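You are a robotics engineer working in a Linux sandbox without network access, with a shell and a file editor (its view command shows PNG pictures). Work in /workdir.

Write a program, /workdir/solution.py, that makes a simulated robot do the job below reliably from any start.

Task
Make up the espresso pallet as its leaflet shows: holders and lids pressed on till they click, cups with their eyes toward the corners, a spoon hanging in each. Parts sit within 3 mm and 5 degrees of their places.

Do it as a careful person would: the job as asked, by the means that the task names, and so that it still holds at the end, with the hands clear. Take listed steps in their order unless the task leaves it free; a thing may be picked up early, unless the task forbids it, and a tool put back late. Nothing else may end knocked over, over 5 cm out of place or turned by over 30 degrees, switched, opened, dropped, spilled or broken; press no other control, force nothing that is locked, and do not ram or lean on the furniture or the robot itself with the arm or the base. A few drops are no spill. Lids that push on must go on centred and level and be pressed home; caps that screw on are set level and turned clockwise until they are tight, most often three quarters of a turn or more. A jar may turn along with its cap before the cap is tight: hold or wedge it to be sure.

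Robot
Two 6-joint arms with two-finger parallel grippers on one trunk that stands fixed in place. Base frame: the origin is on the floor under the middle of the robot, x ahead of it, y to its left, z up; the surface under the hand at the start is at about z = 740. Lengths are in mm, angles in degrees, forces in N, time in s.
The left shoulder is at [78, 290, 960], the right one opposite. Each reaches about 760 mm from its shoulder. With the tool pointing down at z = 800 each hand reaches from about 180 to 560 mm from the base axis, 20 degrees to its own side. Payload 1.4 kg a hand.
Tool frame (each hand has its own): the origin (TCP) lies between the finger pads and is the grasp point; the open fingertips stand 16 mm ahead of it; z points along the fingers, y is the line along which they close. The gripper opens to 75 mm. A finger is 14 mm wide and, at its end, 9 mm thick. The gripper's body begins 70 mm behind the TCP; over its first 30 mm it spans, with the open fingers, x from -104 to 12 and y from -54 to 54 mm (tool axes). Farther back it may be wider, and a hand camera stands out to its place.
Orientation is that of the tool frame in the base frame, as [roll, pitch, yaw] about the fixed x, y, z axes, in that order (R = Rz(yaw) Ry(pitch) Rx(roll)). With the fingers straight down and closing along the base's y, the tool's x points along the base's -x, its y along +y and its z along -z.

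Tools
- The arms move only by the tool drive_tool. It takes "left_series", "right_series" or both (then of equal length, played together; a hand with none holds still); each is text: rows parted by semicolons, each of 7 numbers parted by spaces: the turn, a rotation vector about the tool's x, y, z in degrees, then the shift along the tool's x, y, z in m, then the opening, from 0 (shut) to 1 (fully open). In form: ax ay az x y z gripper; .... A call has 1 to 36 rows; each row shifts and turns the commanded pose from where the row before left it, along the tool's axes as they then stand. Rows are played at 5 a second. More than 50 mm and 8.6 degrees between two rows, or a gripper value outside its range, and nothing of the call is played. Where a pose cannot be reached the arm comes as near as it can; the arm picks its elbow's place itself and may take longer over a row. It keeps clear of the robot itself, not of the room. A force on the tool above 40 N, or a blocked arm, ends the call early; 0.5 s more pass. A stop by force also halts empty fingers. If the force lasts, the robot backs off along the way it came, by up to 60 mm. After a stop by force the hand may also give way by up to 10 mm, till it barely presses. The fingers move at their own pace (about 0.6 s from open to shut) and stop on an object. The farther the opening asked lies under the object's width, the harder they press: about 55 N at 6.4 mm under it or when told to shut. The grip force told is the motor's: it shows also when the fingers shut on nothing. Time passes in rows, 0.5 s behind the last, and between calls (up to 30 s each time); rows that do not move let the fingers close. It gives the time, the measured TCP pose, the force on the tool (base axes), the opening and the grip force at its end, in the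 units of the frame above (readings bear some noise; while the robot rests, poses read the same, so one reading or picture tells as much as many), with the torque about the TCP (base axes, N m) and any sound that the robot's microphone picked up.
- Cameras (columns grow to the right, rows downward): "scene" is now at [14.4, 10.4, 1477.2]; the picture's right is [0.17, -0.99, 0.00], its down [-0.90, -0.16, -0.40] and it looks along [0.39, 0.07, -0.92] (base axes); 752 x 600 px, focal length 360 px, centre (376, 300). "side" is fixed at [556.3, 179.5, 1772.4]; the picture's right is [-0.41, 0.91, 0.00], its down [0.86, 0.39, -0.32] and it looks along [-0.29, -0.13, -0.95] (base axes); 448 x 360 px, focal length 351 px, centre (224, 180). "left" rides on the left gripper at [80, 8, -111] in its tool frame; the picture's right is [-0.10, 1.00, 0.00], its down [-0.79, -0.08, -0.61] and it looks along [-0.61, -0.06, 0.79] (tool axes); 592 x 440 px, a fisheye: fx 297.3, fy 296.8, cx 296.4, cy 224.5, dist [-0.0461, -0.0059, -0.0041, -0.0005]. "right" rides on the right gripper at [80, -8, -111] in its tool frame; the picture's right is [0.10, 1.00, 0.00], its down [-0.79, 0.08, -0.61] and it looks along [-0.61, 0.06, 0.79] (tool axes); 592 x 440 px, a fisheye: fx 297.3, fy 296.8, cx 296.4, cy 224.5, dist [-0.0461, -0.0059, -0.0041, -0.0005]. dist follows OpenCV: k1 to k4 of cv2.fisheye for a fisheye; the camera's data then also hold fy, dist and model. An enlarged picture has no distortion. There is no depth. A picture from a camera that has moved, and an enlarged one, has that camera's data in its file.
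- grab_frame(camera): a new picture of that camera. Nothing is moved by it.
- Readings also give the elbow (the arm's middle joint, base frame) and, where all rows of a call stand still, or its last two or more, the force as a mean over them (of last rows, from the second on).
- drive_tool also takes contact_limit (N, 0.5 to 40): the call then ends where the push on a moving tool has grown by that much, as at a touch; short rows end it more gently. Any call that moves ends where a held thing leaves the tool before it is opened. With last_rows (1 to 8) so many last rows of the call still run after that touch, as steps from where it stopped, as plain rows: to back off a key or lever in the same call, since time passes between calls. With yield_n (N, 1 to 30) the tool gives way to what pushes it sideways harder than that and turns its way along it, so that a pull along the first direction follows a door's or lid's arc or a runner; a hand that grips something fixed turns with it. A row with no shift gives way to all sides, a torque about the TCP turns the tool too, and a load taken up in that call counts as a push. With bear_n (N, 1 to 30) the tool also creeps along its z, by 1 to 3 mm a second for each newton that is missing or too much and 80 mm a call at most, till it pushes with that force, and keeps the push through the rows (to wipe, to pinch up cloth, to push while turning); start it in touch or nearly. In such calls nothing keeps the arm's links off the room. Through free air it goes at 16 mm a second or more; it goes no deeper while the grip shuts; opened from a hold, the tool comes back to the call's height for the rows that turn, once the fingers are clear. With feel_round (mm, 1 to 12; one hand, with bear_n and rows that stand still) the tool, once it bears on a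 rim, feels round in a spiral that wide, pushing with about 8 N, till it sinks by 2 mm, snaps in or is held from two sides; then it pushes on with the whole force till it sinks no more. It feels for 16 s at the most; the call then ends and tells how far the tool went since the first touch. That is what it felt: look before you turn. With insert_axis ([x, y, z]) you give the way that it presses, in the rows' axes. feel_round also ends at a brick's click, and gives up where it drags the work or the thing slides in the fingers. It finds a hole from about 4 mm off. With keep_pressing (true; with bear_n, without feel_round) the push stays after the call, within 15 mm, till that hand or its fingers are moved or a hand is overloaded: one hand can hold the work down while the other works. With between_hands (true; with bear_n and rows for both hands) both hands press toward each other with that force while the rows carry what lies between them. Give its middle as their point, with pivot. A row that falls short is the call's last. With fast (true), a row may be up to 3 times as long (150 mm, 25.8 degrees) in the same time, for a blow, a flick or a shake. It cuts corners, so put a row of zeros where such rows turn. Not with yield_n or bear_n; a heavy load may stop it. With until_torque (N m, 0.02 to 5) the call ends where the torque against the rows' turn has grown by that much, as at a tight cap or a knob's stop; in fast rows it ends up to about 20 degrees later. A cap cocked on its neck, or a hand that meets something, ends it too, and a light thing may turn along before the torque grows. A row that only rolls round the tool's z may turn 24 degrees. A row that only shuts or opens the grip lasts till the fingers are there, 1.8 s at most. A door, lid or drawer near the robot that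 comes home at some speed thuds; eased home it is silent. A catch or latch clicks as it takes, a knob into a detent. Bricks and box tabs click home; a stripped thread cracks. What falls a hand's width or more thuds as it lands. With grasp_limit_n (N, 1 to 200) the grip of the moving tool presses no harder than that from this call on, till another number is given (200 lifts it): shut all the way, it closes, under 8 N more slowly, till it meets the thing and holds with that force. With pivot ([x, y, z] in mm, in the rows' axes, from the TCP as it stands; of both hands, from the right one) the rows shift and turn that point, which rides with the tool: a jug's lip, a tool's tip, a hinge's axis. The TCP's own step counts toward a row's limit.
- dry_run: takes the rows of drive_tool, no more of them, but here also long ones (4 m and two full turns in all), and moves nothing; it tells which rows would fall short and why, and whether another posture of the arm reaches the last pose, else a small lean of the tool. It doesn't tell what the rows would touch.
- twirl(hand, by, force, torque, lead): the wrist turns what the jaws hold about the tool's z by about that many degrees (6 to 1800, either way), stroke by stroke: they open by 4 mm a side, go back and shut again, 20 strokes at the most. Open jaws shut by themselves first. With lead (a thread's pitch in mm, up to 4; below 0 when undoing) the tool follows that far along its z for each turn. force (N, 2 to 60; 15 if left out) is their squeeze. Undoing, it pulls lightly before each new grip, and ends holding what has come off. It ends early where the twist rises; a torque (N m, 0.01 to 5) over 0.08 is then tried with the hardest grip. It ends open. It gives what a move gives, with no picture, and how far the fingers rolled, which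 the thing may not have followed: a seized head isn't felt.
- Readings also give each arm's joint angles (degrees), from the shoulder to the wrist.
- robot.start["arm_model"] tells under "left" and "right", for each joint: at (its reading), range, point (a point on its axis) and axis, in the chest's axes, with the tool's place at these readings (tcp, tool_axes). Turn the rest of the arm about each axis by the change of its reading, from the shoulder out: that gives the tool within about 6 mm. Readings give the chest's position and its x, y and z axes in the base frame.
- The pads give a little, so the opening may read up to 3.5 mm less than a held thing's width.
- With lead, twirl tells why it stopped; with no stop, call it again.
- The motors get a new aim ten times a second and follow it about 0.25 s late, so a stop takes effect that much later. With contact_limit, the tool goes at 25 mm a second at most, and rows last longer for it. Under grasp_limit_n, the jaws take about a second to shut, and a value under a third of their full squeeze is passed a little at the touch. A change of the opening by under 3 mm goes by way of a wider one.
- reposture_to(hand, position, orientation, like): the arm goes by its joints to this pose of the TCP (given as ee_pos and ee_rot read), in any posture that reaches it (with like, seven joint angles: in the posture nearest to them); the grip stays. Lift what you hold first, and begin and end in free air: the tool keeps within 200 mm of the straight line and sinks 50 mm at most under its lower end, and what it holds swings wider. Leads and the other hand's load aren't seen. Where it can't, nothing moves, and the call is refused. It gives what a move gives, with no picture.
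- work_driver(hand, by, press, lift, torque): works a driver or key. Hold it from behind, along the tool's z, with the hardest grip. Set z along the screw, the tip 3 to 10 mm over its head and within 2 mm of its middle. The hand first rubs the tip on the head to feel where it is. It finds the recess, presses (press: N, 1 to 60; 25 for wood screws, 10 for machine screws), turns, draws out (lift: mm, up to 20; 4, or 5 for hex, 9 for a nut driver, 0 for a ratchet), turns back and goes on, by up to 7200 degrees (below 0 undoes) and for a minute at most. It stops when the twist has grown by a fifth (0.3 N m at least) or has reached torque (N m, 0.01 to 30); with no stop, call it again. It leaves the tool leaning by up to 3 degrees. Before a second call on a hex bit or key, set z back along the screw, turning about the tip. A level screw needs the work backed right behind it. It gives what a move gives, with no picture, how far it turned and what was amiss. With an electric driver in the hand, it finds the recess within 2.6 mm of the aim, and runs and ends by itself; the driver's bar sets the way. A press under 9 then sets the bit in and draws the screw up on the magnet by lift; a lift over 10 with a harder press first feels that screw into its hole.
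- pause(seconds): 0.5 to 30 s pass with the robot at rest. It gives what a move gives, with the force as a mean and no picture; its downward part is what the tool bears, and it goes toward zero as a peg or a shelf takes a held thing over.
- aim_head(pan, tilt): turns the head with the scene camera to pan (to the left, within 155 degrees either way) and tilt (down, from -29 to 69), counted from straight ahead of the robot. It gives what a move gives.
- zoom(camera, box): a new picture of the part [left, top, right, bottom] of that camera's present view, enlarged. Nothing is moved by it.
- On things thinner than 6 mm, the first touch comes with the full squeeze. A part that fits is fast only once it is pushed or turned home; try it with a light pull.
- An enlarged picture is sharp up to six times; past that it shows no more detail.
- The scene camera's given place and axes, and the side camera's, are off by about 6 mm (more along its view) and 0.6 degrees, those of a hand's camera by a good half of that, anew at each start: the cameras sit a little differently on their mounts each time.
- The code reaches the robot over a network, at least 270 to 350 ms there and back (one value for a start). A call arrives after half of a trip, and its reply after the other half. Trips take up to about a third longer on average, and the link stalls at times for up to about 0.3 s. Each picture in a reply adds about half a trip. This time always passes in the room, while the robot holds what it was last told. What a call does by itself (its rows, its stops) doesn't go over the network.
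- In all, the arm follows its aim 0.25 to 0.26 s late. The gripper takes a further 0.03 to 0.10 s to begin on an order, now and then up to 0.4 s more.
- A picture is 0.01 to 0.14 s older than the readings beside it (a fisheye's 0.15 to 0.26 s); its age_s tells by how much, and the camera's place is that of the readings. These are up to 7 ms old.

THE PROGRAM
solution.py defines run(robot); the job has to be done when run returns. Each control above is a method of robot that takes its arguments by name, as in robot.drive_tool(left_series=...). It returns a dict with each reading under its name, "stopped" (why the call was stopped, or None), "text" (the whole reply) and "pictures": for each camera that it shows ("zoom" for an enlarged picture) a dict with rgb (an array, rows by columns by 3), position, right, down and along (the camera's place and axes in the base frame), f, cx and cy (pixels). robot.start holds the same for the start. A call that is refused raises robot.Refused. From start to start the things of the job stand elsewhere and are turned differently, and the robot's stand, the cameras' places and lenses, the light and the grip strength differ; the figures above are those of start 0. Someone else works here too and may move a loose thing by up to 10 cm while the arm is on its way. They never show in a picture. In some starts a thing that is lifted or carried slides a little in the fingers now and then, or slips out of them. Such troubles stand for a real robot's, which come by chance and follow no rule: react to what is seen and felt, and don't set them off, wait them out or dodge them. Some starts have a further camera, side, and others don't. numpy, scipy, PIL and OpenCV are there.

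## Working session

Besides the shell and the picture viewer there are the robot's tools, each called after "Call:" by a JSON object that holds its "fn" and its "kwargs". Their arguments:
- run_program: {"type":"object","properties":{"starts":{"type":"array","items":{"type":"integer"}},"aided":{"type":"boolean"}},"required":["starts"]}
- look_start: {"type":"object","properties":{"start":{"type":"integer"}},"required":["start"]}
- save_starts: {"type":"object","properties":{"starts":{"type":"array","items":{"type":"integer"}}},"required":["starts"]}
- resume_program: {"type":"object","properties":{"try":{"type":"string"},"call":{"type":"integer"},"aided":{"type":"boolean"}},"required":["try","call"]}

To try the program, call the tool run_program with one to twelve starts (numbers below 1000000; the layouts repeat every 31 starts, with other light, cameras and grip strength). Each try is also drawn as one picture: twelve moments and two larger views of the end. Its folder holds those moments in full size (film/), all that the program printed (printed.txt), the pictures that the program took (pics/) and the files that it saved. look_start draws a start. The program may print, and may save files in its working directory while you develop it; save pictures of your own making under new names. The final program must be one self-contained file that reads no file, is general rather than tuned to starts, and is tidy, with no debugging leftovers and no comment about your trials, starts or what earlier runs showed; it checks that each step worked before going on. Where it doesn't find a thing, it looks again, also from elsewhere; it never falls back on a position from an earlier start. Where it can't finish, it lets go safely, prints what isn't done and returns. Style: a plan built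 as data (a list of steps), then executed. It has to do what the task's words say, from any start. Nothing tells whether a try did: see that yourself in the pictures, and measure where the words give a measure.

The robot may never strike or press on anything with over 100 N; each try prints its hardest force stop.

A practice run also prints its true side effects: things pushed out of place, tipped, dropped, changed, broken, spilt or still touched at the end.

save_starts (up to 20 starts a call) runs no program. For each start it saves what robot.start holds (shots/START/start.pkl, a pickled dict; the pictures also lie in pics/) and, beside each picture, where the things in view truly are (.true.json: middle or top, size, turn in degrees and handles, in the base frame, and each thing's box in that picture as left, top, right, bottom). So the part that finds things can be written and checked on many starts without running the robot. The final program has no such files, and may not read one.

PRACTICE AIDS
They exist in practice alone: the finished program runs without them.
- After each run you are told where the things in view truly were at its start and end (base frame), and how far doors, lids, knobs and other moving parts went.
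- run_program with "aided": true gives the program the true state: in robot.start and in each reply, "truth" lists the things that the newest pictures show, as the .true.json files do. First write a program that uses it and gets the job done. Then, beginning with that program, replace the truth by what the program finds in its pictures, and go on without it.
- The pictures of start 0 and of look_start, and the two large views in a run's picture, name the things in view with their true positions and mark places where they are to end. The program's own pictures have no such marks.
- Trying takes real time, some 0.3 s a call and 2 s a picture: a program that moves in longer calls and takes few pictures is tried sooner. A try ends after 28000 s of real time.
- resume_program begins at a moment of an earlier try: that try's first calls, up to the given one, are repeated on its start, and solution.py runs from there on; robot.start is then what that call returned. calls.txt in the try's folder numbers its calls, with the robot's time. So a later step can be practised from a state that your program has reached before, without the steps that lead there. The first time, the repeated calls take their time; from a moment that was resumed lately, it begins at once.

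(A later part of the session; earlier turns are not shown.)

```bash
cd /workdir && ls -la . src dev runs | head -120 && wc -l src/*
```

```text
.:
total 104
drwxr-xr-x  9 agent agent  4096 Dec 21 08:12 .
drwxr-xr-x 22 root  root   4096 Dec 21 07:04 ..
drwxr-xr-x  2 agent agent  4096 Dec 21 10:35 dev
drwxr-xr-x  2 agent agent  4096 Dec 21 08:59 mosaic
drwxr-xr-x  2 agent agent  4096 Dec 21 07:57 pics
drwxr-xr-x 28 agent agent  4096 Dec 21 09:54 runs
drwxr-xr-x 14 agent agent  4096 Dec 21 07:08 shots
-rw-r--r--  1 agent agent 67742 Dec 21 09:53 solution.py
drwxr-xr-x  2 agent agent  4096 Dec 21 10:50 src
drwxr-xr-x  3 agent agent  4096 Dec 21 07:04 start0

dev:
total 74084
drwxr-xr-x 2 agent agent     4096 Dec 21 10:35 .
drwxr-xr-x 9 agent agent     4096 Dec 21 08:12 ..
-rw-r--r-- 1 agent agent     4643 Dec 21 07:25 an1.py
-rw-r--r-- 1 agent agent     1433 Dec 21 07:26 an2.py
-rw-r--r-- 1 agent agent     1171 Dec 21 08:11 body.py
-rw-r--r-- 1 agent agent      208 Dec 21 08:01 build.py
-rw-r--r-- 1 agent agent     1221 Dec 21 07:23 cam0.py
-rw-r--r-- 1 agent agent     1202 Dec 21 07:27 cam1.py
-rw-r--r-- 1 agent agent 21031580 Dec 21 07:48 cup.pkl
-rw-r--r-- 1 agent agent      878 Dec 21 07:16 e1.py
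-rw-r--r-- 1 agent agent     2931 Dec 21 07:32 e2.py
-rw-r--r-- 1 agent agent     1557 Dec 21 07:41 e3.py
-rw-r--r-- 1 agent agent     1298 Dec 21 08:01 e4.py
-rw-r--r-- 1 agent agent     1995 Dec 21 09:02 e5.py
-rw-r--r-- 1 agent agent     1599 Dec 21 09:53 e6.py
-rw-r--r-- 1 agent agent      939 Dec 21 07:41 e_common.py
-rw-r--r-- 1 agent agent 29444132 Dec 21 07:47 holder.pkl
-rw-r--r-- 1 agent agent     6374 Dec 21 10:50 hooks.py
-rw-r--r-- 1 agent agent     1857 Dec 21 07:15 kin0.py
-rw-r--r-- 1 agent agent      797 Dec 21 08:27 lf.py
-rw-r--r-- 1 agent agent     2157 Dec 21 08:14 lib.py
-rw-r--r-- 1 agent agent 25237873 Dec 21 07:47 lid.pkl
-rw-r--r-- 1 agent agent      680 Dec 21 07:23 mont.py
-rw-r--r-- 1 agent agent     1846 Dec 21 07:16 mv0.py
-rw-r--r-- 1 agent agent     3916 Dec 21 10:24 ov.py
-rw-r--r-- 1 agent agent     1404 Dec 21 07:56 pl1.py
-rw-r--r-- 1 agent agent     2905 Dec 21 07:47 sh1.py
-rw-r--r-- 1 agent agent     1393 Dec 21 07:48 sh2.py
-rw-r--r-- 1 agent agent     2459 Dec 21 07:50 sh3.py
-rw-r--r-- 1 agent agent     4100 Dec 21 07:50 shape.py
-rw-r--r-- 1 agent agent      131 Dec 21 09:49 show.py
-rw-r--r-- 1 agent agent     1049 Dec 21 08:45 sv1.py
-rw-r--r-- 1 agent agent      556 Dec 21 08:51 sv2.py
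-rw-r--r-- 1 agent agent     1848 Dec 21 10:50 t_plan.py
-rw-r--r-- 1 agent agent     1802 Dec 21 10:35 t_sp.py

runs:
total 112
drwxr-xr-x 28 agent agent 4096 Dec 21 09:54 .
drwxr-xr-x  9 agent agent 4096 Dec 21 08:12 ..
drwxr-xr-x  4 agent agent 4096 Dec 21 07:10 002_start2
drwxr-xr-x  4 agent agent 4096 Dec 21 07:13 003_start2
drwxr-xr-x  4 agent agent 4096 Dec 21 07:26 004_start0
drwxr-xr-x  4 agent agent 4096 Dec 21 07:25 004_start8
drwxr-xr-x  4 agent agent 4096 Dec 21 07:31 005_start8
drwxr-xr-x  4 agent agent 4096 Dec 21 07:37 006_start8
drwxr-xr-x  4 agent agent 4096 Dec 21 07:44 007_start8
drwxr-xr-x  4 agent agent 4096 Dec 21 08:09 008_start0
drwxr-xr-x  4 agent agent 4096 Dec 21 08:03 008_start1
drwxr-xr-x  4 agent agent 4096 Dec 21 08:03 008_start10
drwxr-xr-x  4 agent agent 4096 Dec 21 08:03 008_start11
drwxr-xr-x  4 agent agent 4096 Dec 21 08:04 008_start2
drwxr-xr-x  4 agent agent 4096 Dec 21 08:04 008_start3
drwxr-xr-x  4 agent agent 4096 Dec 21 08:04 008_start4
drwxr-xr-x  4 agent agent 4096 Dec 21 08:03 008_start5
drwxr-xr-x  4 agent agent 4096 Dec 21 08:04 008_start6
drwxr-xr-x  4 agent agent 4096 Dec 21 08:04 008_start7
drwxr-xr-x  4 agent agent 4096 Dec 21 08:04 008_start8
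drwxr-xr-x  4 agent agent 4096 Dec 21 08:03 008_start9
drwxr-xr-x  4 agent agent 4096 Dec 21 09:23 009_start3
drwxr-xr-x  4 agent agent 4096 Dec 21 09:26 009_start9
drwxr-xr-x  4 agent agent 4096 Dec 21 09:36 010_start9
drwxr-xr-x  4 agent agent 4096 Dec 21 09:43 011_start9
drwxr-xr-x  4 agent agent 4096 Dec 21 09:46 012_start9
drwxr-xr-x  4 agent agent 4096 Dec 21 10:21 013_start3
drwxr-xr-x  4 agent agent 4096 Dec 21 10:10 013_start9

src:
total 108
drwxr-xr-x 2 agent agent  4096 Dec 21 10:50 .
drwxr-xr-x 9 agent agent  4096 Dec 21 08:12 ..
-rw-r--r-- 1 agent agent  2763 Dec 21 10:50 a_geom.py
-rw-r--r-- 1 agent agent 14213 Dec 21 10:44 b_vision.py
-rw-r--r-- 1 agent agent  7962 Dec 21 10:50 c_parts.py
-rw-r--r-- 1 agent agent 13571 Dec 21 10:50 d_arm.py
-rw-r--r-- 1 agent agent  4626 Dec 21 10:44 e_find.py
-rw-r--r-- 1 agent agent  5942 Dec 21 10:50 f_bench.py
-rw-r--r-- 1 agent agent 10767 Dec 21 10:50 g_plan.py
-rw-r--r-- 1 agent agent 13236 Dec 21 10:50 h_work.py
-rw-r--r-- 1 agent agent  9422 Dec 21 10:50 i_run.py
  107 src/a_geom.py
  287 src/b_vision.py
  156 src/c_parts.py
  299 src/d_arm.py
  101 src/e_find.py
  116 src/f_bench.py
  225 src/g_plan.py
  271 src/h_work.py
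  208 src/i_run.py
 1770 total
```

```bash
cd /workdir && cat src/a_geom.py src/b_vision.py src/c_parts.py
```

```text
"""Makes up the espresso pallet: holders, cups, lids and spoons, in the leaflet's order.

Parts are found by fitting their outlines to the pictures. Every grasp and every placing is
aimed with the hand's own camera from close by, and is checked before the next step begins.
Lengths are in mm, angles in degrees, poses are 4 x 4 matrices in the base frame.
"""
import functools
import itertools
import math
import re
from dataclasses import dataclass, field, replace

import cv2
import numpy as np
from scipy.optimize import least_squares
from scipy.spatial import ConvexHull
from scipy.spatial.distance import cdist

cv2.setNumThreads(1)
inv = np.linalg.inv
norm = np.linalg.norm
SAME = np.eye(4)


class Trouble(Exception):
    """A step did not work as it should."""


# ---------------------------------------------------------------- poses

def shift(x=0.0, y=0.0, z=0.0):
    pose = SAME.copy()
    pose[:3, 3] = x, y, z
    return pose


def turn(axis, degrees):
    """A turn about the x (0), y (1) or z (2) axis."""
    c, s = math.cos(math.radians(degrees)), math.sin(math.radians(degrees))
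    i, j = (axis + 1) % 3, (axis + 2) % 3
    pose = SAME.copy()
    pose[i, i], pose[i, j], pose[j, i], pose[j, j] = c, -s, s, c
    return pose


def standing(x, y, z, yaw=0.0):
    return shift(x, y, z) @ turn(2, yaw)


def from_twist(twist):
    """The pose made of a shift and a rotation vector."""
    pose = shift(*twist[:3])
    pose[:3, :3] = cv2.Rodrigues(np.radians(np.array(twist[3:6], float)))[0]
    return pose


def to_twist(pose):
    r = pose[:3, :3]
    sines = np.array([r[2, 1] - r[1, 2], r[0, 2] - r[2, 0], r[1, 0] - r[0, 1]]) / 2
    angle = math.atan2(norm(sines), (np.trace(r) - 1) / 2)
    vector = cv2.Rodrigues(r.copy())[0].ravel() if angle > 3 else sines / np.sinc(angle / math.pi)
    return np.r_[pose[:3, 3], np.degrees(vector)]


def between(a, b, share):
    pose = a @ from_twist(to_twist(inv(a) @ b) * share)
    pose[:3, 3] = a[:3, 3] + share * (b[:3, 3] - a[:3, 3])
    return pose


def apply(pose, points):
    return np.asarray(points, float) @ pose[:3, :3].T + pose[:3, 3]


def unit(vectors):
    return vectors / (norm(vectors, axis=-1, keepdims=True) + 1e-12)


def wrap(angle, period=360.0):
    return (angle + period / 2) % period - period / 2


def bearing(vector):
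    return math.degrees(math.atan2(vector[1], vector[0]))


def yaw_of(pose):
    return bearing(pose[:3, 0])


def tilt_of(pose):
    return math.degrees(math.acos(np.clip(pose[2, 2], -1, 1)))


def apart(a, b):
    """The level distance between two poses."""
    return norm(a[:2, 3] - b[:2, 3])


def raised(pose, height):
    return shift(z=height) @ pose


def levelled(pose, height):
    return standing(*pose[:2, 3], height, yaw_of(pose))


# ---------------------------------------------------------------- pictures and outline fitting

class Solid:
    """A convex piece of a thing, or a flat mark on it.

    `cue` tells how its outline shows (see Picture.contrast); None gives no outline.
    Pieces of one `blend` run into each other unseen. `step` spaces the outline's samples.
    """

    def __init__(self, points, cue=None, blend=None, step=2.0, flat=False):
        self.points = np.asarray(points, float)
        self.cue, self.blend, self.step = cue, blend, step
        self.middle = self.points.mean(0)
        self.radius = norm(self.points - self.middle, axis=1).max()
        self.planes = None
        if not flat:
            planes = ConvexHull(self.points[::1 + len(self.points) // 130 * 2]).equations
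            self.planes = planes[np.unique(planes.round(2), axis=0, return_index=True)[1]]

    def outline(self, eye):
        """Points along the outline seen from `eye`, and the outline's direction at each."""
        view = unit(self.middle - eye)
        across = unit(np.cross(view, np.eye(3)[np.argmin(abs(view))]))
        rays = self.points - eye
        flat = rays @ np.c_[across, np.cross(view, across)] * norm(self.middle - eye)
        flat /= np.maximum(rays @ view, 1.0)[:, None]
        ring = cv2.convexHull(flat.astype(np.float32), returnPoints=False).ravel()
        ring = np.r_[ring, ring[0]]
        run = np.r_[0, np.cumsum(norm(np.diff(flat[ring], axis=0), axis=1))]
        count = max(6, int(run[-1] / self.step))
        at = (np.arange(count) + 0.5) * run[-1] / count
        k = np.clip(np.searchsorted(run, at) - 1, 0, len(ring) - 2)
        sides = self.points[ring[k + 1]] - self.points[ring[k]]
        share = (at - run[k]) / (run[k + 1] - run[k] + 1e-9)
        return self.points[ring[k]] + sides * share[:, None], unit(sides)

    def crossing(self, eye, points, margin):
        """How far toward each point (1 = at it) the ray from `eye` enters; inf for a miss."""
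        rays = points - eye
        entry = np.full(len(points), np.inf)
        near = norm(np.cross(unit(rays), self.middle - eye), axis=1) < self.radius + margin + 1
        if near.any():
            slope = rays[near] @ self.planes[:, :3].T + 1e-12
            t = (margin - self.planes[:, 3] - self.planes[:, :3] @ eye) / slope
            first, last = np.where(slope < 0, t, 0).max(1), np.where(slope > 0, t, np.inf).min(1)
            entry[near] = np.where(first < last, first, np.inf)
        return entry

    def distance(self, points):
        return (points @ self.planes[:, :3].T + self.planes[:, 3]).max(1)


def lathe(profile, x=0.0, y=0.0, count=61):
    """Points on a round body; the profile lists (radius, height)."""
    angles = np.arange(count) * 2 * math.pi / count
    return np.vstack([np.c_[x + r * np.cos(angles), y + r * np.sin(angles), np.full(count, z)]
                      for r, z in profile])


def box(xs, ys, zs):
    return np.array(list(itertools.product(xs, ys, zs)), float)


def placed(solids, pose=np.eye(4)):
    return [(solid, pose) for solid in solids]


def sample(image, pixels):
    return cv2.remap(image, np.ascontiguousarray(pixels, np.float32), None, cv2.INTER_LINEAR,
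                     borderMode=cv2.BORDER_REPLICATE)


def silent(model):
    """The pieces as things in the way, with no outline of their own."""
    return [(Solid(solid.points), at) for solid, at in model if solid.planes is not None]


CUES = ('green', 'blue', 'dark', 'light', 'pale', 'any')
SUM = np.ones(3, np.float32)


@dataclass
class Fit:
    """A pose found in a picture. `score` is the share of the outline in view that matched."""
    pose: np.ndarray
    score: float = 0.0
    matched: int = 0
    spread: np.ndarray = field(default_factory=lambda: np.full(6, np.inf))


class Picture:
    """A picture with its lens; `pose` is where the camera is taken to be."""

    def __init__(self, data):
        self.image = cv2.GaussianBlur(np.asarray(data['rgb'], np.float32), (0, 0), 0.7)
        self.grains, self.blanked = {}, False
        self.size = np.array(self.image.shape[1::-1])
        self.focal = np.array([data['f'], data.get('fy', data['f'])])
        self.centre = np.array([data['cx'], data['cy']]) - 0.5
        self.dist = data['dist'] if data.get('model') == 'fisheye' else None
        u, _, v = np.linalg.svd(np.array([data['right'], data['down'], data['along']], float).T)
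        self.pose = shift(*data['position'])
        self.pose[:3, :3] = u @ v

    def bent(self, angle):
        return 1 + sum(k * angle ** (2 * i + 2) for i, k in enumerate(self.dist))

    def project(self, points):
        local = apply(inv(self.pose), points)
        if self.dist is None:
            scale = 1 / np.maximum(local[..., 2], 1e-3)
        else:
            radius = norm(local[..., :2], axis=-1) + 1e-9
            angle = np.minimum(np.arctan2(radius, local[..., 2]), 1.4)
            scale = angle * self.bent(angle) / radius
        return local[..., :2] * scale[..., None] * self.focal + self.centre

    def on_level(self, pixels, z):
        """Where the pixels' rays meet the level plane at height z."""
        flat = (np.asarray(pixels, float) - self.centre) / self.focal
        if self.dist is not None:
            angle = radius = norm(flat, axis=-1, keepdims=True) + 1e-9
            for _ in range(8):
                angle = radius / self.bent(angle)
            flat = flat * np.tan(angle) / radius
        rays = np.concatenate([flat, np.ones_like(flat[..., :1])], -1) @ self.pose[:3, :3].T
        return self.pose[:3, 3] + rays * (z - self.pose[2, 3]) / np.minimum(rays[..., 2:], -1e-3)

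    def shows(self, pixels, margin=3):
        u, v = np.moveaxis(abs(pixels - self.size / 2), -1, 0)
        inside = (u < self.size[0] / 2 - margin) & (v < self.size[1] / 2 - margin)
        if self.dist is not None:
            inside &= norm(pixels - self.centre, axis=-1) < 0.96 * self.focal[0]
        return inside

    def scale_at(self, point):
        """Pixels to the mm."""
        return self.focal[0] / norm(point - self.pose[:3, 3])

    @staticmethod
    def green(colours):
        r, g, b = np.moveaxis(colours, -1, 0)
        return (g - np.maximum(r, b)) / (g + 15)

    @staticmethod
    def blue(colours):
        return (colours[..., 2] - colours[..., 0]) / (colours[..., 2] + 15)

    @staticmethod
    def unshaded(colours):
        """The colours of a blue thing, as if it were evenly lit."""
        return colours * 400 / (colours[..., 2:] + 1)

    def contrast(self, inner, outer, cues):
        """From 0 to 1: how well the colours on an outline's two sides suit its cue."""
        inside, outside = inner @ SUM, outer @ SUM
        light = (inside - outside) / (np.maximum(inside, outside) + 45)
        green = self.green(inner) - self.green(outer)
        blue = self.blue(inner) - self.blue(outer)
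        pale = self.unshaded(inner)[..., 0] - self.unshaded(outer)[..., 0]
        either = np.maximum(abs(light) / 0.1, abs(blue) / 0.25)
        return np.choose(cues, [green / 0.2, blue / 0.3, -light / 0.2, light / 0.1, pale / 14,
                                either]).clip(0, 1)

    def outline(self, model, pose, hiders=()):
        """The model's outline in view, in its own frame: points, directions, insides, cues."""
        eye = apply(inv(pose), self.pose[:3, 3])
        parts = []
        for index, (solid, at) in enumerate(model):
            if solid.cue:
                points, along = solid.outline(apply(inv(at), eye))
                same = [*apply(at, solid.middle), CUES.index(solid.cue), index]
                parts.append(np.c_[apply(at, points), along @ at[:3, :3].T, [same] * len(points)])
        rows = np.vstack(parts)
        rows = rows[self.shows(self.project(apply(pose, rows[:, :3])))]
        points, owners = rows[:, :3], rows[:, 10].astype(int)
        seen = np.ones(len(rows), bool)
        front = 1 - 1 / norm(points - eye, axis=1)
        names = np.array([solid.blend for solid, _ in model], object)[owners]
        flat = np.array([solid.planes is None for solid, _ in model])[owners]
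        for index, (solid, at) in enumerate(model):
            if solid.planes is not None:
                entry = solid.crossing(apply(inv(at), eye), apply(inv(at), points), -0.15)
                blends = (names == solid.blend) & (solid.blend is not None)
                seen &= (owners == index) | (blends & flat) | ~(entry < np.where(blends, np.inf, front))
        for solid, at in hiders:
            if solid.planes is not None:
                local = inv(at) @ pose
                seen &= solid.crossing(apply(local, eye), apply(local, points), 1.5) > 1
        return points[seen], rows[seen, 3:6], rows[seen, 6:9], rows[seen, 9].astype(int)

    def normals(self, pose, points, along, insides):
        """The outline's pixels and its outward normals there."""
        pixels = self.project(apply(pose, points))
        normals = unit(self.project(apply(pose, points + 0.2 * along)) - pixels)[:, ::-1] * [1, -1]
        outward = np.sum(normals * (pixels - self.project(apply(pose, insides))), 1)
        return pixels, normals * np.where(outward < 0, -1, 1)[:, None]

    def blank(self, solid):
        """Wipes out a thing that stands in front of the camera, so that its edges do not count."""
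        mask = np.zeros(self.image.shape[:2], np.uint8)
        cv2.fillConvexPoly(mask, cv2.convexHull(self.project(solid.points).astype(np.int32)), 1)
        self.blanked = cv2.dilate(mask, np.ones((9, 9))) > 0

    def grain(self, blur):
        """The edges' direction at each pixel, as cosine and sine of twice its angle."""
        if blur not in self.grains:
            level = np.log(self.image + 15)
            gx, gy = (cv2.Sobel(level, -1, i, 1 - i) / 8 for i in (1, 0))
            sums = np.dstack([(gx * gx - gy * gy) @ SUM, 2 * gx * gy @ SUM, (gx * gx + gy * gy) @ SUM])
            sums[self.blanked] = 0
            sums = cv2.GaussianBlur(sums, (0, 0), blur)
            self.grains[blur] = sums[..., :2] / (sums[..., 2:] + 0.0001 / blur)
        return self.grains[blur]

    def scan(self, model, pose, offsets, hiders=(), gap=1.5, samples=110):
        """How well the outline fits with the model shifted by each offset (base axes)."""
        points, along, insides, cues = self.outline(model, pose, hiders)
        if len(points) < 8:
            return np.zeros(len(offsets))
        keep = np.unique(np.linspace(0, len(points) - 1, samples).astype(int))
        normals = self.normals(pose, points[keep], along[keep], insides[keep])[1]
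        plain = cues[keep] == CUES.index('any')
        x, y = normals[plain].T
        scores = np.zeros(len(offsets))
        for i in range(0, len(offsets), 500):
            pixels = self.project(apply(pose, points[keep]) + offsets[i:i + 500, None])
            fits = np.zeros(pixels.shape[:2])
            if plain.any():
                grain = sample(self.grain(round(gap * 1.5) / 2), pixels[:, plain])
                fits[:, plain] = grain[..., 0] * (x * x - y * y) + grain[..., 1] * 2 * x * y
            if not plain.all():
                sides = [sample(self.image, (pixels + k * normals)[:, ~plain]) for k in (-gap, gap)]
                fits[:, ~plain] = self.contrast(*sides, cues[keep][~plain])
            scores[i:i + 500] = (fits * self.shows(pixels)).mean(1)
        return scores * len(points) / (len(points) + 8)

    def edges(self, pixels, normals, cues, reach):
        """Along each normal: how far off the best edge lies, and how clear it is."""
        steps = np.arange(-round(2 * reach) - 5, round(2 * reach) + 6) / 2
        colours = sample(self.image, pixels[:, None] + normals[:, None] * steps[:, None])
        pale = cues == CUES.index('pale')
        colours[pale] = self.unshaded(colours[pale])
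        slope = norm(colours[:, 2:] - colours[:, :-2], axis=-1)[:, 2:-2]
        middle = slope[:, 1:-1]
        suits = self.contrast(colours[:, :-8], colours[:, 8:], cues[:, None])
        peaks = (middle >= slope[:, :-2]) & (middle >= slope[:, 2:])
        clear = peaks * suits * middle / (middle + 8)
        best = np.argmax(clear / (1 + 0.6 * (steps[4:-4] / reach) ** 2), 1)
        rows = np.arange(len(best))
        a, b, c = (slope[rows, best + i] for i in range(3))
        return steps[4:-4][best] + (0.25 * (a - c) / (a - 2 * b + c - 1e-6)).clip(-0.3, 0.3), \
            clear[rows, best]

    def fit(self, model, guess, doubt, hiders=(), reach=4.0, frame=None):
        """The pose near `guess` at which the model's outline lies on the picture's edges.

        `doubt` gives the guess's uncertainty along and about the axes of `frame`.
        """
        frame = shift(*guess[:3, 3]) if frame is None else frame
        twist, prior = np.zeros(6), np.diag(1 / np.square(np.array(doubt, float)))
        scale, local = self.scale_at(frame[:3, 3]), inv(frame) @ guess

        def pose_at(t):
            return frame @ from_twist(t) @ local

        last = max(2.5, 0.9 * scale)
        for width in np.geomspace(max(reach * scale, last), last, 4):
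            pose = pose_at(twist)
            points, along, insides, cues = self.outline(model, pose, hiders)
            if len(points) < 12:
                return Fit(guess)
            pixels, normals = self.normals(pose, points, along, insides)
            gaps, clear = self.edges(pixels, normals, cues, width)
            slopes = np.stack([np.sum((self.project(apply(pose_at(twist + d), points)) - pixels)
                                      * normals, 1) / 0.01 for d in np.eye(6) * 0.01], 1)
            step = np.zeros(6)
            for soft in np.geomspace(width, width / 3.5, 6):
                weights = clear * (clear > 0.15) / (1 + ((gaps - slopes @ step) / soft) ** 2) ** 2
                weight = slopes.T * weights @ slopes / (2 * soft) ** 2
                pull = slopes.T * weights @ gaps / (2 * soft) ** 2
                step = np.linalg.solve(weight + prior, pull - prior @ twist)
            twist = twist + step
        good = (clear > 0.15) & (abs(gaps - slopes @ step) < last / 2)
        return Fit(pose_at(twist), good.mean(), good.sum(), np.sqrt(np.diag(inv(weight + prior))))


# ---------------------------------------------------------------- the parts' shapes
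# A part's frame lies in the middle of its underside, x toward its eye or tab. A spoon's
# lies in the middle of its bowl, x across the bowl's flat. The plate's lies on its top.

TABLE = 740.0
PLATE_TOP = TABLE + 27.0
STUD = 43.0                         # from the plate's middle lines
HOLDER_FLOOR = 5.0
LID_SEAT = 67.5                     # a lid's lower edge over the cup's foot
EYE = shift(37.1, 0, 64.1)          # the mouth of the slot, in the cup's frame
HANG = 13.3                         # a hanging bowl's middle over the slot's mouth
SPOON_TIP = 66.9                    # under the bowl's middle
RACK_SLOTS = [shift(0, y, 62.0 + HANG) for y in (-57, -19, 19, 57)]
SIGNS = list(itertools.product((1, -1), repeat=2))

HOLDER_RING = placed([Solid(lathe([(28, 0), (28, 11.4)]), 'green', 'holder')])
HOLDER_LINES = placed([Solid(lathe([(22.55, 11.7)]), 'any', 'holder', flat=True),
                       Solid(lathe([(5.4, HOLDER_FLOOR - 0.4)]), 'any', 'holder', 1, flat=True)])
PRONG = Solid(np.r_[box((22.6, 28), (-2.85, 2.85), (11.3,)), box((22.2,), (-2.85, 2.85), (19.8,)),
                    box((24.6, 26.7), (-2.85, 2.85), (24.7,))], 'green', 'holder', 1.5)
PRONGS = [(PRONG, turn(2, 90 * k)) for k in range(4)]

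CUP_BODY = placed([
    Solid(lathe([(19.9, 2), (24.05, 51.9)]), 'blue'),
    Solid(lathe([(24.8, 51.9), (25.8, 64.1)]), 'any', step=3),
    Solid(lathe([(24.85, 64.1), (26, 77.7), (25.7, 78)]), 'any', step=3),
    Solid(lathe([(24.25, 78.1)]), 'dark', flat=True)])
CUP_EYE = placed([
    Solid(np.r_[box((22, 41.3), (-7.9, 7.9), (51.9, 64.1)), box((42.3,), (-6.9, 6.9), (51.9, 64.1))],
          'any', step=1.2),
    Solid(box((34.75, 39.45), (-4.4, 4.4), (64.2,)), 'dark', step=0.8, flat=True)])

LID_BODY = placed([Solid(lathe([(29.45, 0), (29.5, 11), (27.8, 12.9)]), 'blue', 'lid'),
                   Solid(lathe([(26, 11), (26, 14.7)]), 'blue', 'lid')])
LID_TAB = placed([Solid(np.vstack([lathe([(r, 15.9)], x, y * side, 16) for side in (1, -1)
                                   for r, x, y in ((2.4, -1.55, 2.6), (4.6, 16.35, 0.4))]),
                        'pale', step=0.8, flat=True)])

BOWL = Solid(np.vstack([lathe([(math.cos(a), math.sin(a))], count=16)
                        for a in np.linspace(-1.45, 1.45, 19)]) * [2.5, 9.8, 15.1],
             'any', 'spoon', 1.2)
HANDLE = Solid(np.vstack([box((-0.8, 0.8), (-w, w), (z,)) for w, z in
                          ((1.7, -14), (3.1, -50), (3.2, -57), (2.75, -62.4), (0.9, -SPOON_TIP))]),
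               'any', 'spoon', 1.2)

RACK_FRAME = placed([
    Solid(box((-10.3, 10.3), (-76, 76), (50.2, 62)), 'any', step=5),
    Solid(box((-17.9, 17.9), (-81.9, 81.9), (0, 5.5)), 'any', step=5),
    Solid(box((-31.6, 31.6), (-69.8, 69.8), (-0.5, 4.2)), 'dark', step=5),
    *(Solid(box((-11.6, 11.6), (76.2 * s, 81.9 * s), (5.5, 62)), 'any', step=5) for s in (1, -1))])

PLATE_SHEET = placed([Solid(box((-84.6, 84.6), (-84.6, 84.6), (-0.5, 0)), 'any', step=4)])
STUD_HEAD = Solid(lathe([(5, 0), (5, 3), (3.8, 4)], count=24), 'any', step=1.5)
SCREW_HEAD = Solid(lathe([(3.2, 0), (3, 1.6)], count=16), 'any', step=2)
PLATE_HEADS = [(head, shift(i * at, j * at)) for i, j in SIGNS
               for head, at in ((STUD_HEAD, STUD), (SCREW_HEAD, 72))]


LEAFLET_SHEET = [(Solid(box((0, 2), (-214, 214), (0, 304)), 'light', step=10), turn(1, 30))]
LEAFLET_STAND = placed([Solid(np.r_[box((-8, 170), (-222, 222), (0,)),
                                    box((146, 170), (-222, 222), (268,))])])
BOARD_EDGE = np.array([150.0, 860.0])                       # x and z; the board carries the arms
BOARD = placed([Solid(box((-80, BOARD_EDGE[0] + 6), (-450, 450), (790, BOARD_EDGE[1])))])


@dataclass(eq=False)
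class Kind:
    """What parts of one sort have in common."""
    name: str
    body: list                      # the pieces that show where it is
    marks: list                     # the pieces that show how it is turned
    bulk: list                      # plain shapes round it, to keep clear of
    period: float                   # the turn after which it looks the same
    middle: float                   # the height of its middle
    radius: float                   # of a ball round that middle
    count: int = 4
    foot: float = TABLE             # the height of its frame when it stands on the table
    width: float = 0.0              # across the grip
    tips: float = 0.0               # how far down the fingertips go to grip it
    rough: list = None              # the pieces to search the bench for, if not the body
    lines: list = ()                # more of its edges, for the last touch to a fit

    def __post_init__(self):
        self.rough = self.rough or self.body
        self.whole = self.body + self.marks + list(self.lines)
        self.marks_alone = silent(self.body) + self.marks
        self.skin = np.vstack([apply(at, solid.points[::1 + len(solid.points) // 70])
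                               for solid, at in self.bulk])


HOLDER = Kind('holder', HOLDER_RING, PRONGS, placed([Solid(lathe([(28.5, 0), (28.5, 25)], count=20))]),
              period=90, middle=10, radius=33, width=56, tips=3.7, lines=HOLDER_LINES)
CUP = Kind('cup', CUP_BODY, CUP_EYE,
           placed([Solid(lathe([(20, 0), (26, 60), (26, 78)], count=20)), CUP_EYE[0][0]]),
           period=360, middle=45, radius=50, width=51, tips=57)
LID = Kind('lid', LID_BODY, LID_TAB, placed([Solid(lathe([(29.5, 0), (29.5, 12), (26, 15.5)], count=20))]),
           period=360, middle=8, radius=31, width=59, tips=4)
SPOON = Kind('spoon', placed([BOWL, HANDLE]), [], placed([BOWL, HANDLE]), period=180, middle=-26,
             radius=43, width=19, tips=-7, rough=placed([Solid(BOWL.points, 'dark', step=4)]))
RACK = Kind('rack', RACK_FRAME, [], RACK_FRAME, period=180, middle=45, radius=95, count=1,
            rough=RACK_FRAME[:3])
PLATE = Kind('plate', PLATE_SHEET + PLATE_HEADS, [],
             placed([Solid(box((-85, 85), (-85, 85), (-27, -2)))]) + PLATE_HEADS[::2],
             period=90, middle=0, radius=120, count=1, foot=PLATE_TOP, rough=PLATE_SHEET)
LEAFLET = Kind('leaflet', LEAFLET_SHEET, [], LEAFLET_STAND, period=360, middle=130, radius=300, count=1)


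class Part:
    """A thing on the bench. It moves with its `base`, a part or an arm, if it has one."""

    def __init__(self, kind, offset=SAME, base=None):
        self.kind, self.offset, self.base = kind, offset, base
        self.lost = base is None        # its place is not known
        self.fast = False               # it has snapped on its base
        self.wanted = False             # it is where it belongs

    def rest(self, pose, base):
        self.base, self.lost = base, False
        self.offset = pose if base is None else inv(base.pose) @ pose

    @property
    def pose(self):
        return self.offset if self.base is None else self.base.pose @ self.offset

    @pose.setter
    def pose(self, pose):
        self.rest(pose, self.base)

    @property
    def root(self):
        return self.base.root if isinstance(self.base, Part) else self

    @property
    def middle(self):
        return apply(self.pose, [0, 0, self.kind.middle])


def moved(model, pose):
    return [(solid, pose @ at) for solid, at in model]


def bulk_of(parts):
    return [piece for part in parts for piece in moved(part.kind.bulk, part.pose)]


def gaps(points, solids, enough=30.0):
    """How far each point is from the nearest of the solids, up to `enough`."""
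    least = np.full(len(points), enough)
    middles = np.array([at[:3, :3] @ solid.middle + at[:3, 3] for solid, at in solids])
    nears = cdist(middles, points) < np.array([[solid.radius + enough] for solid, _ in solids])
    for i in np.flatnonzero(nears.any(1)):
        (solid, at), near = solids[i], nears[i]
        least[near] = np.minimum(least[near], solid.distance((points[near] - at[:3, 3]) @ at[:3, :3]))
    return least
```

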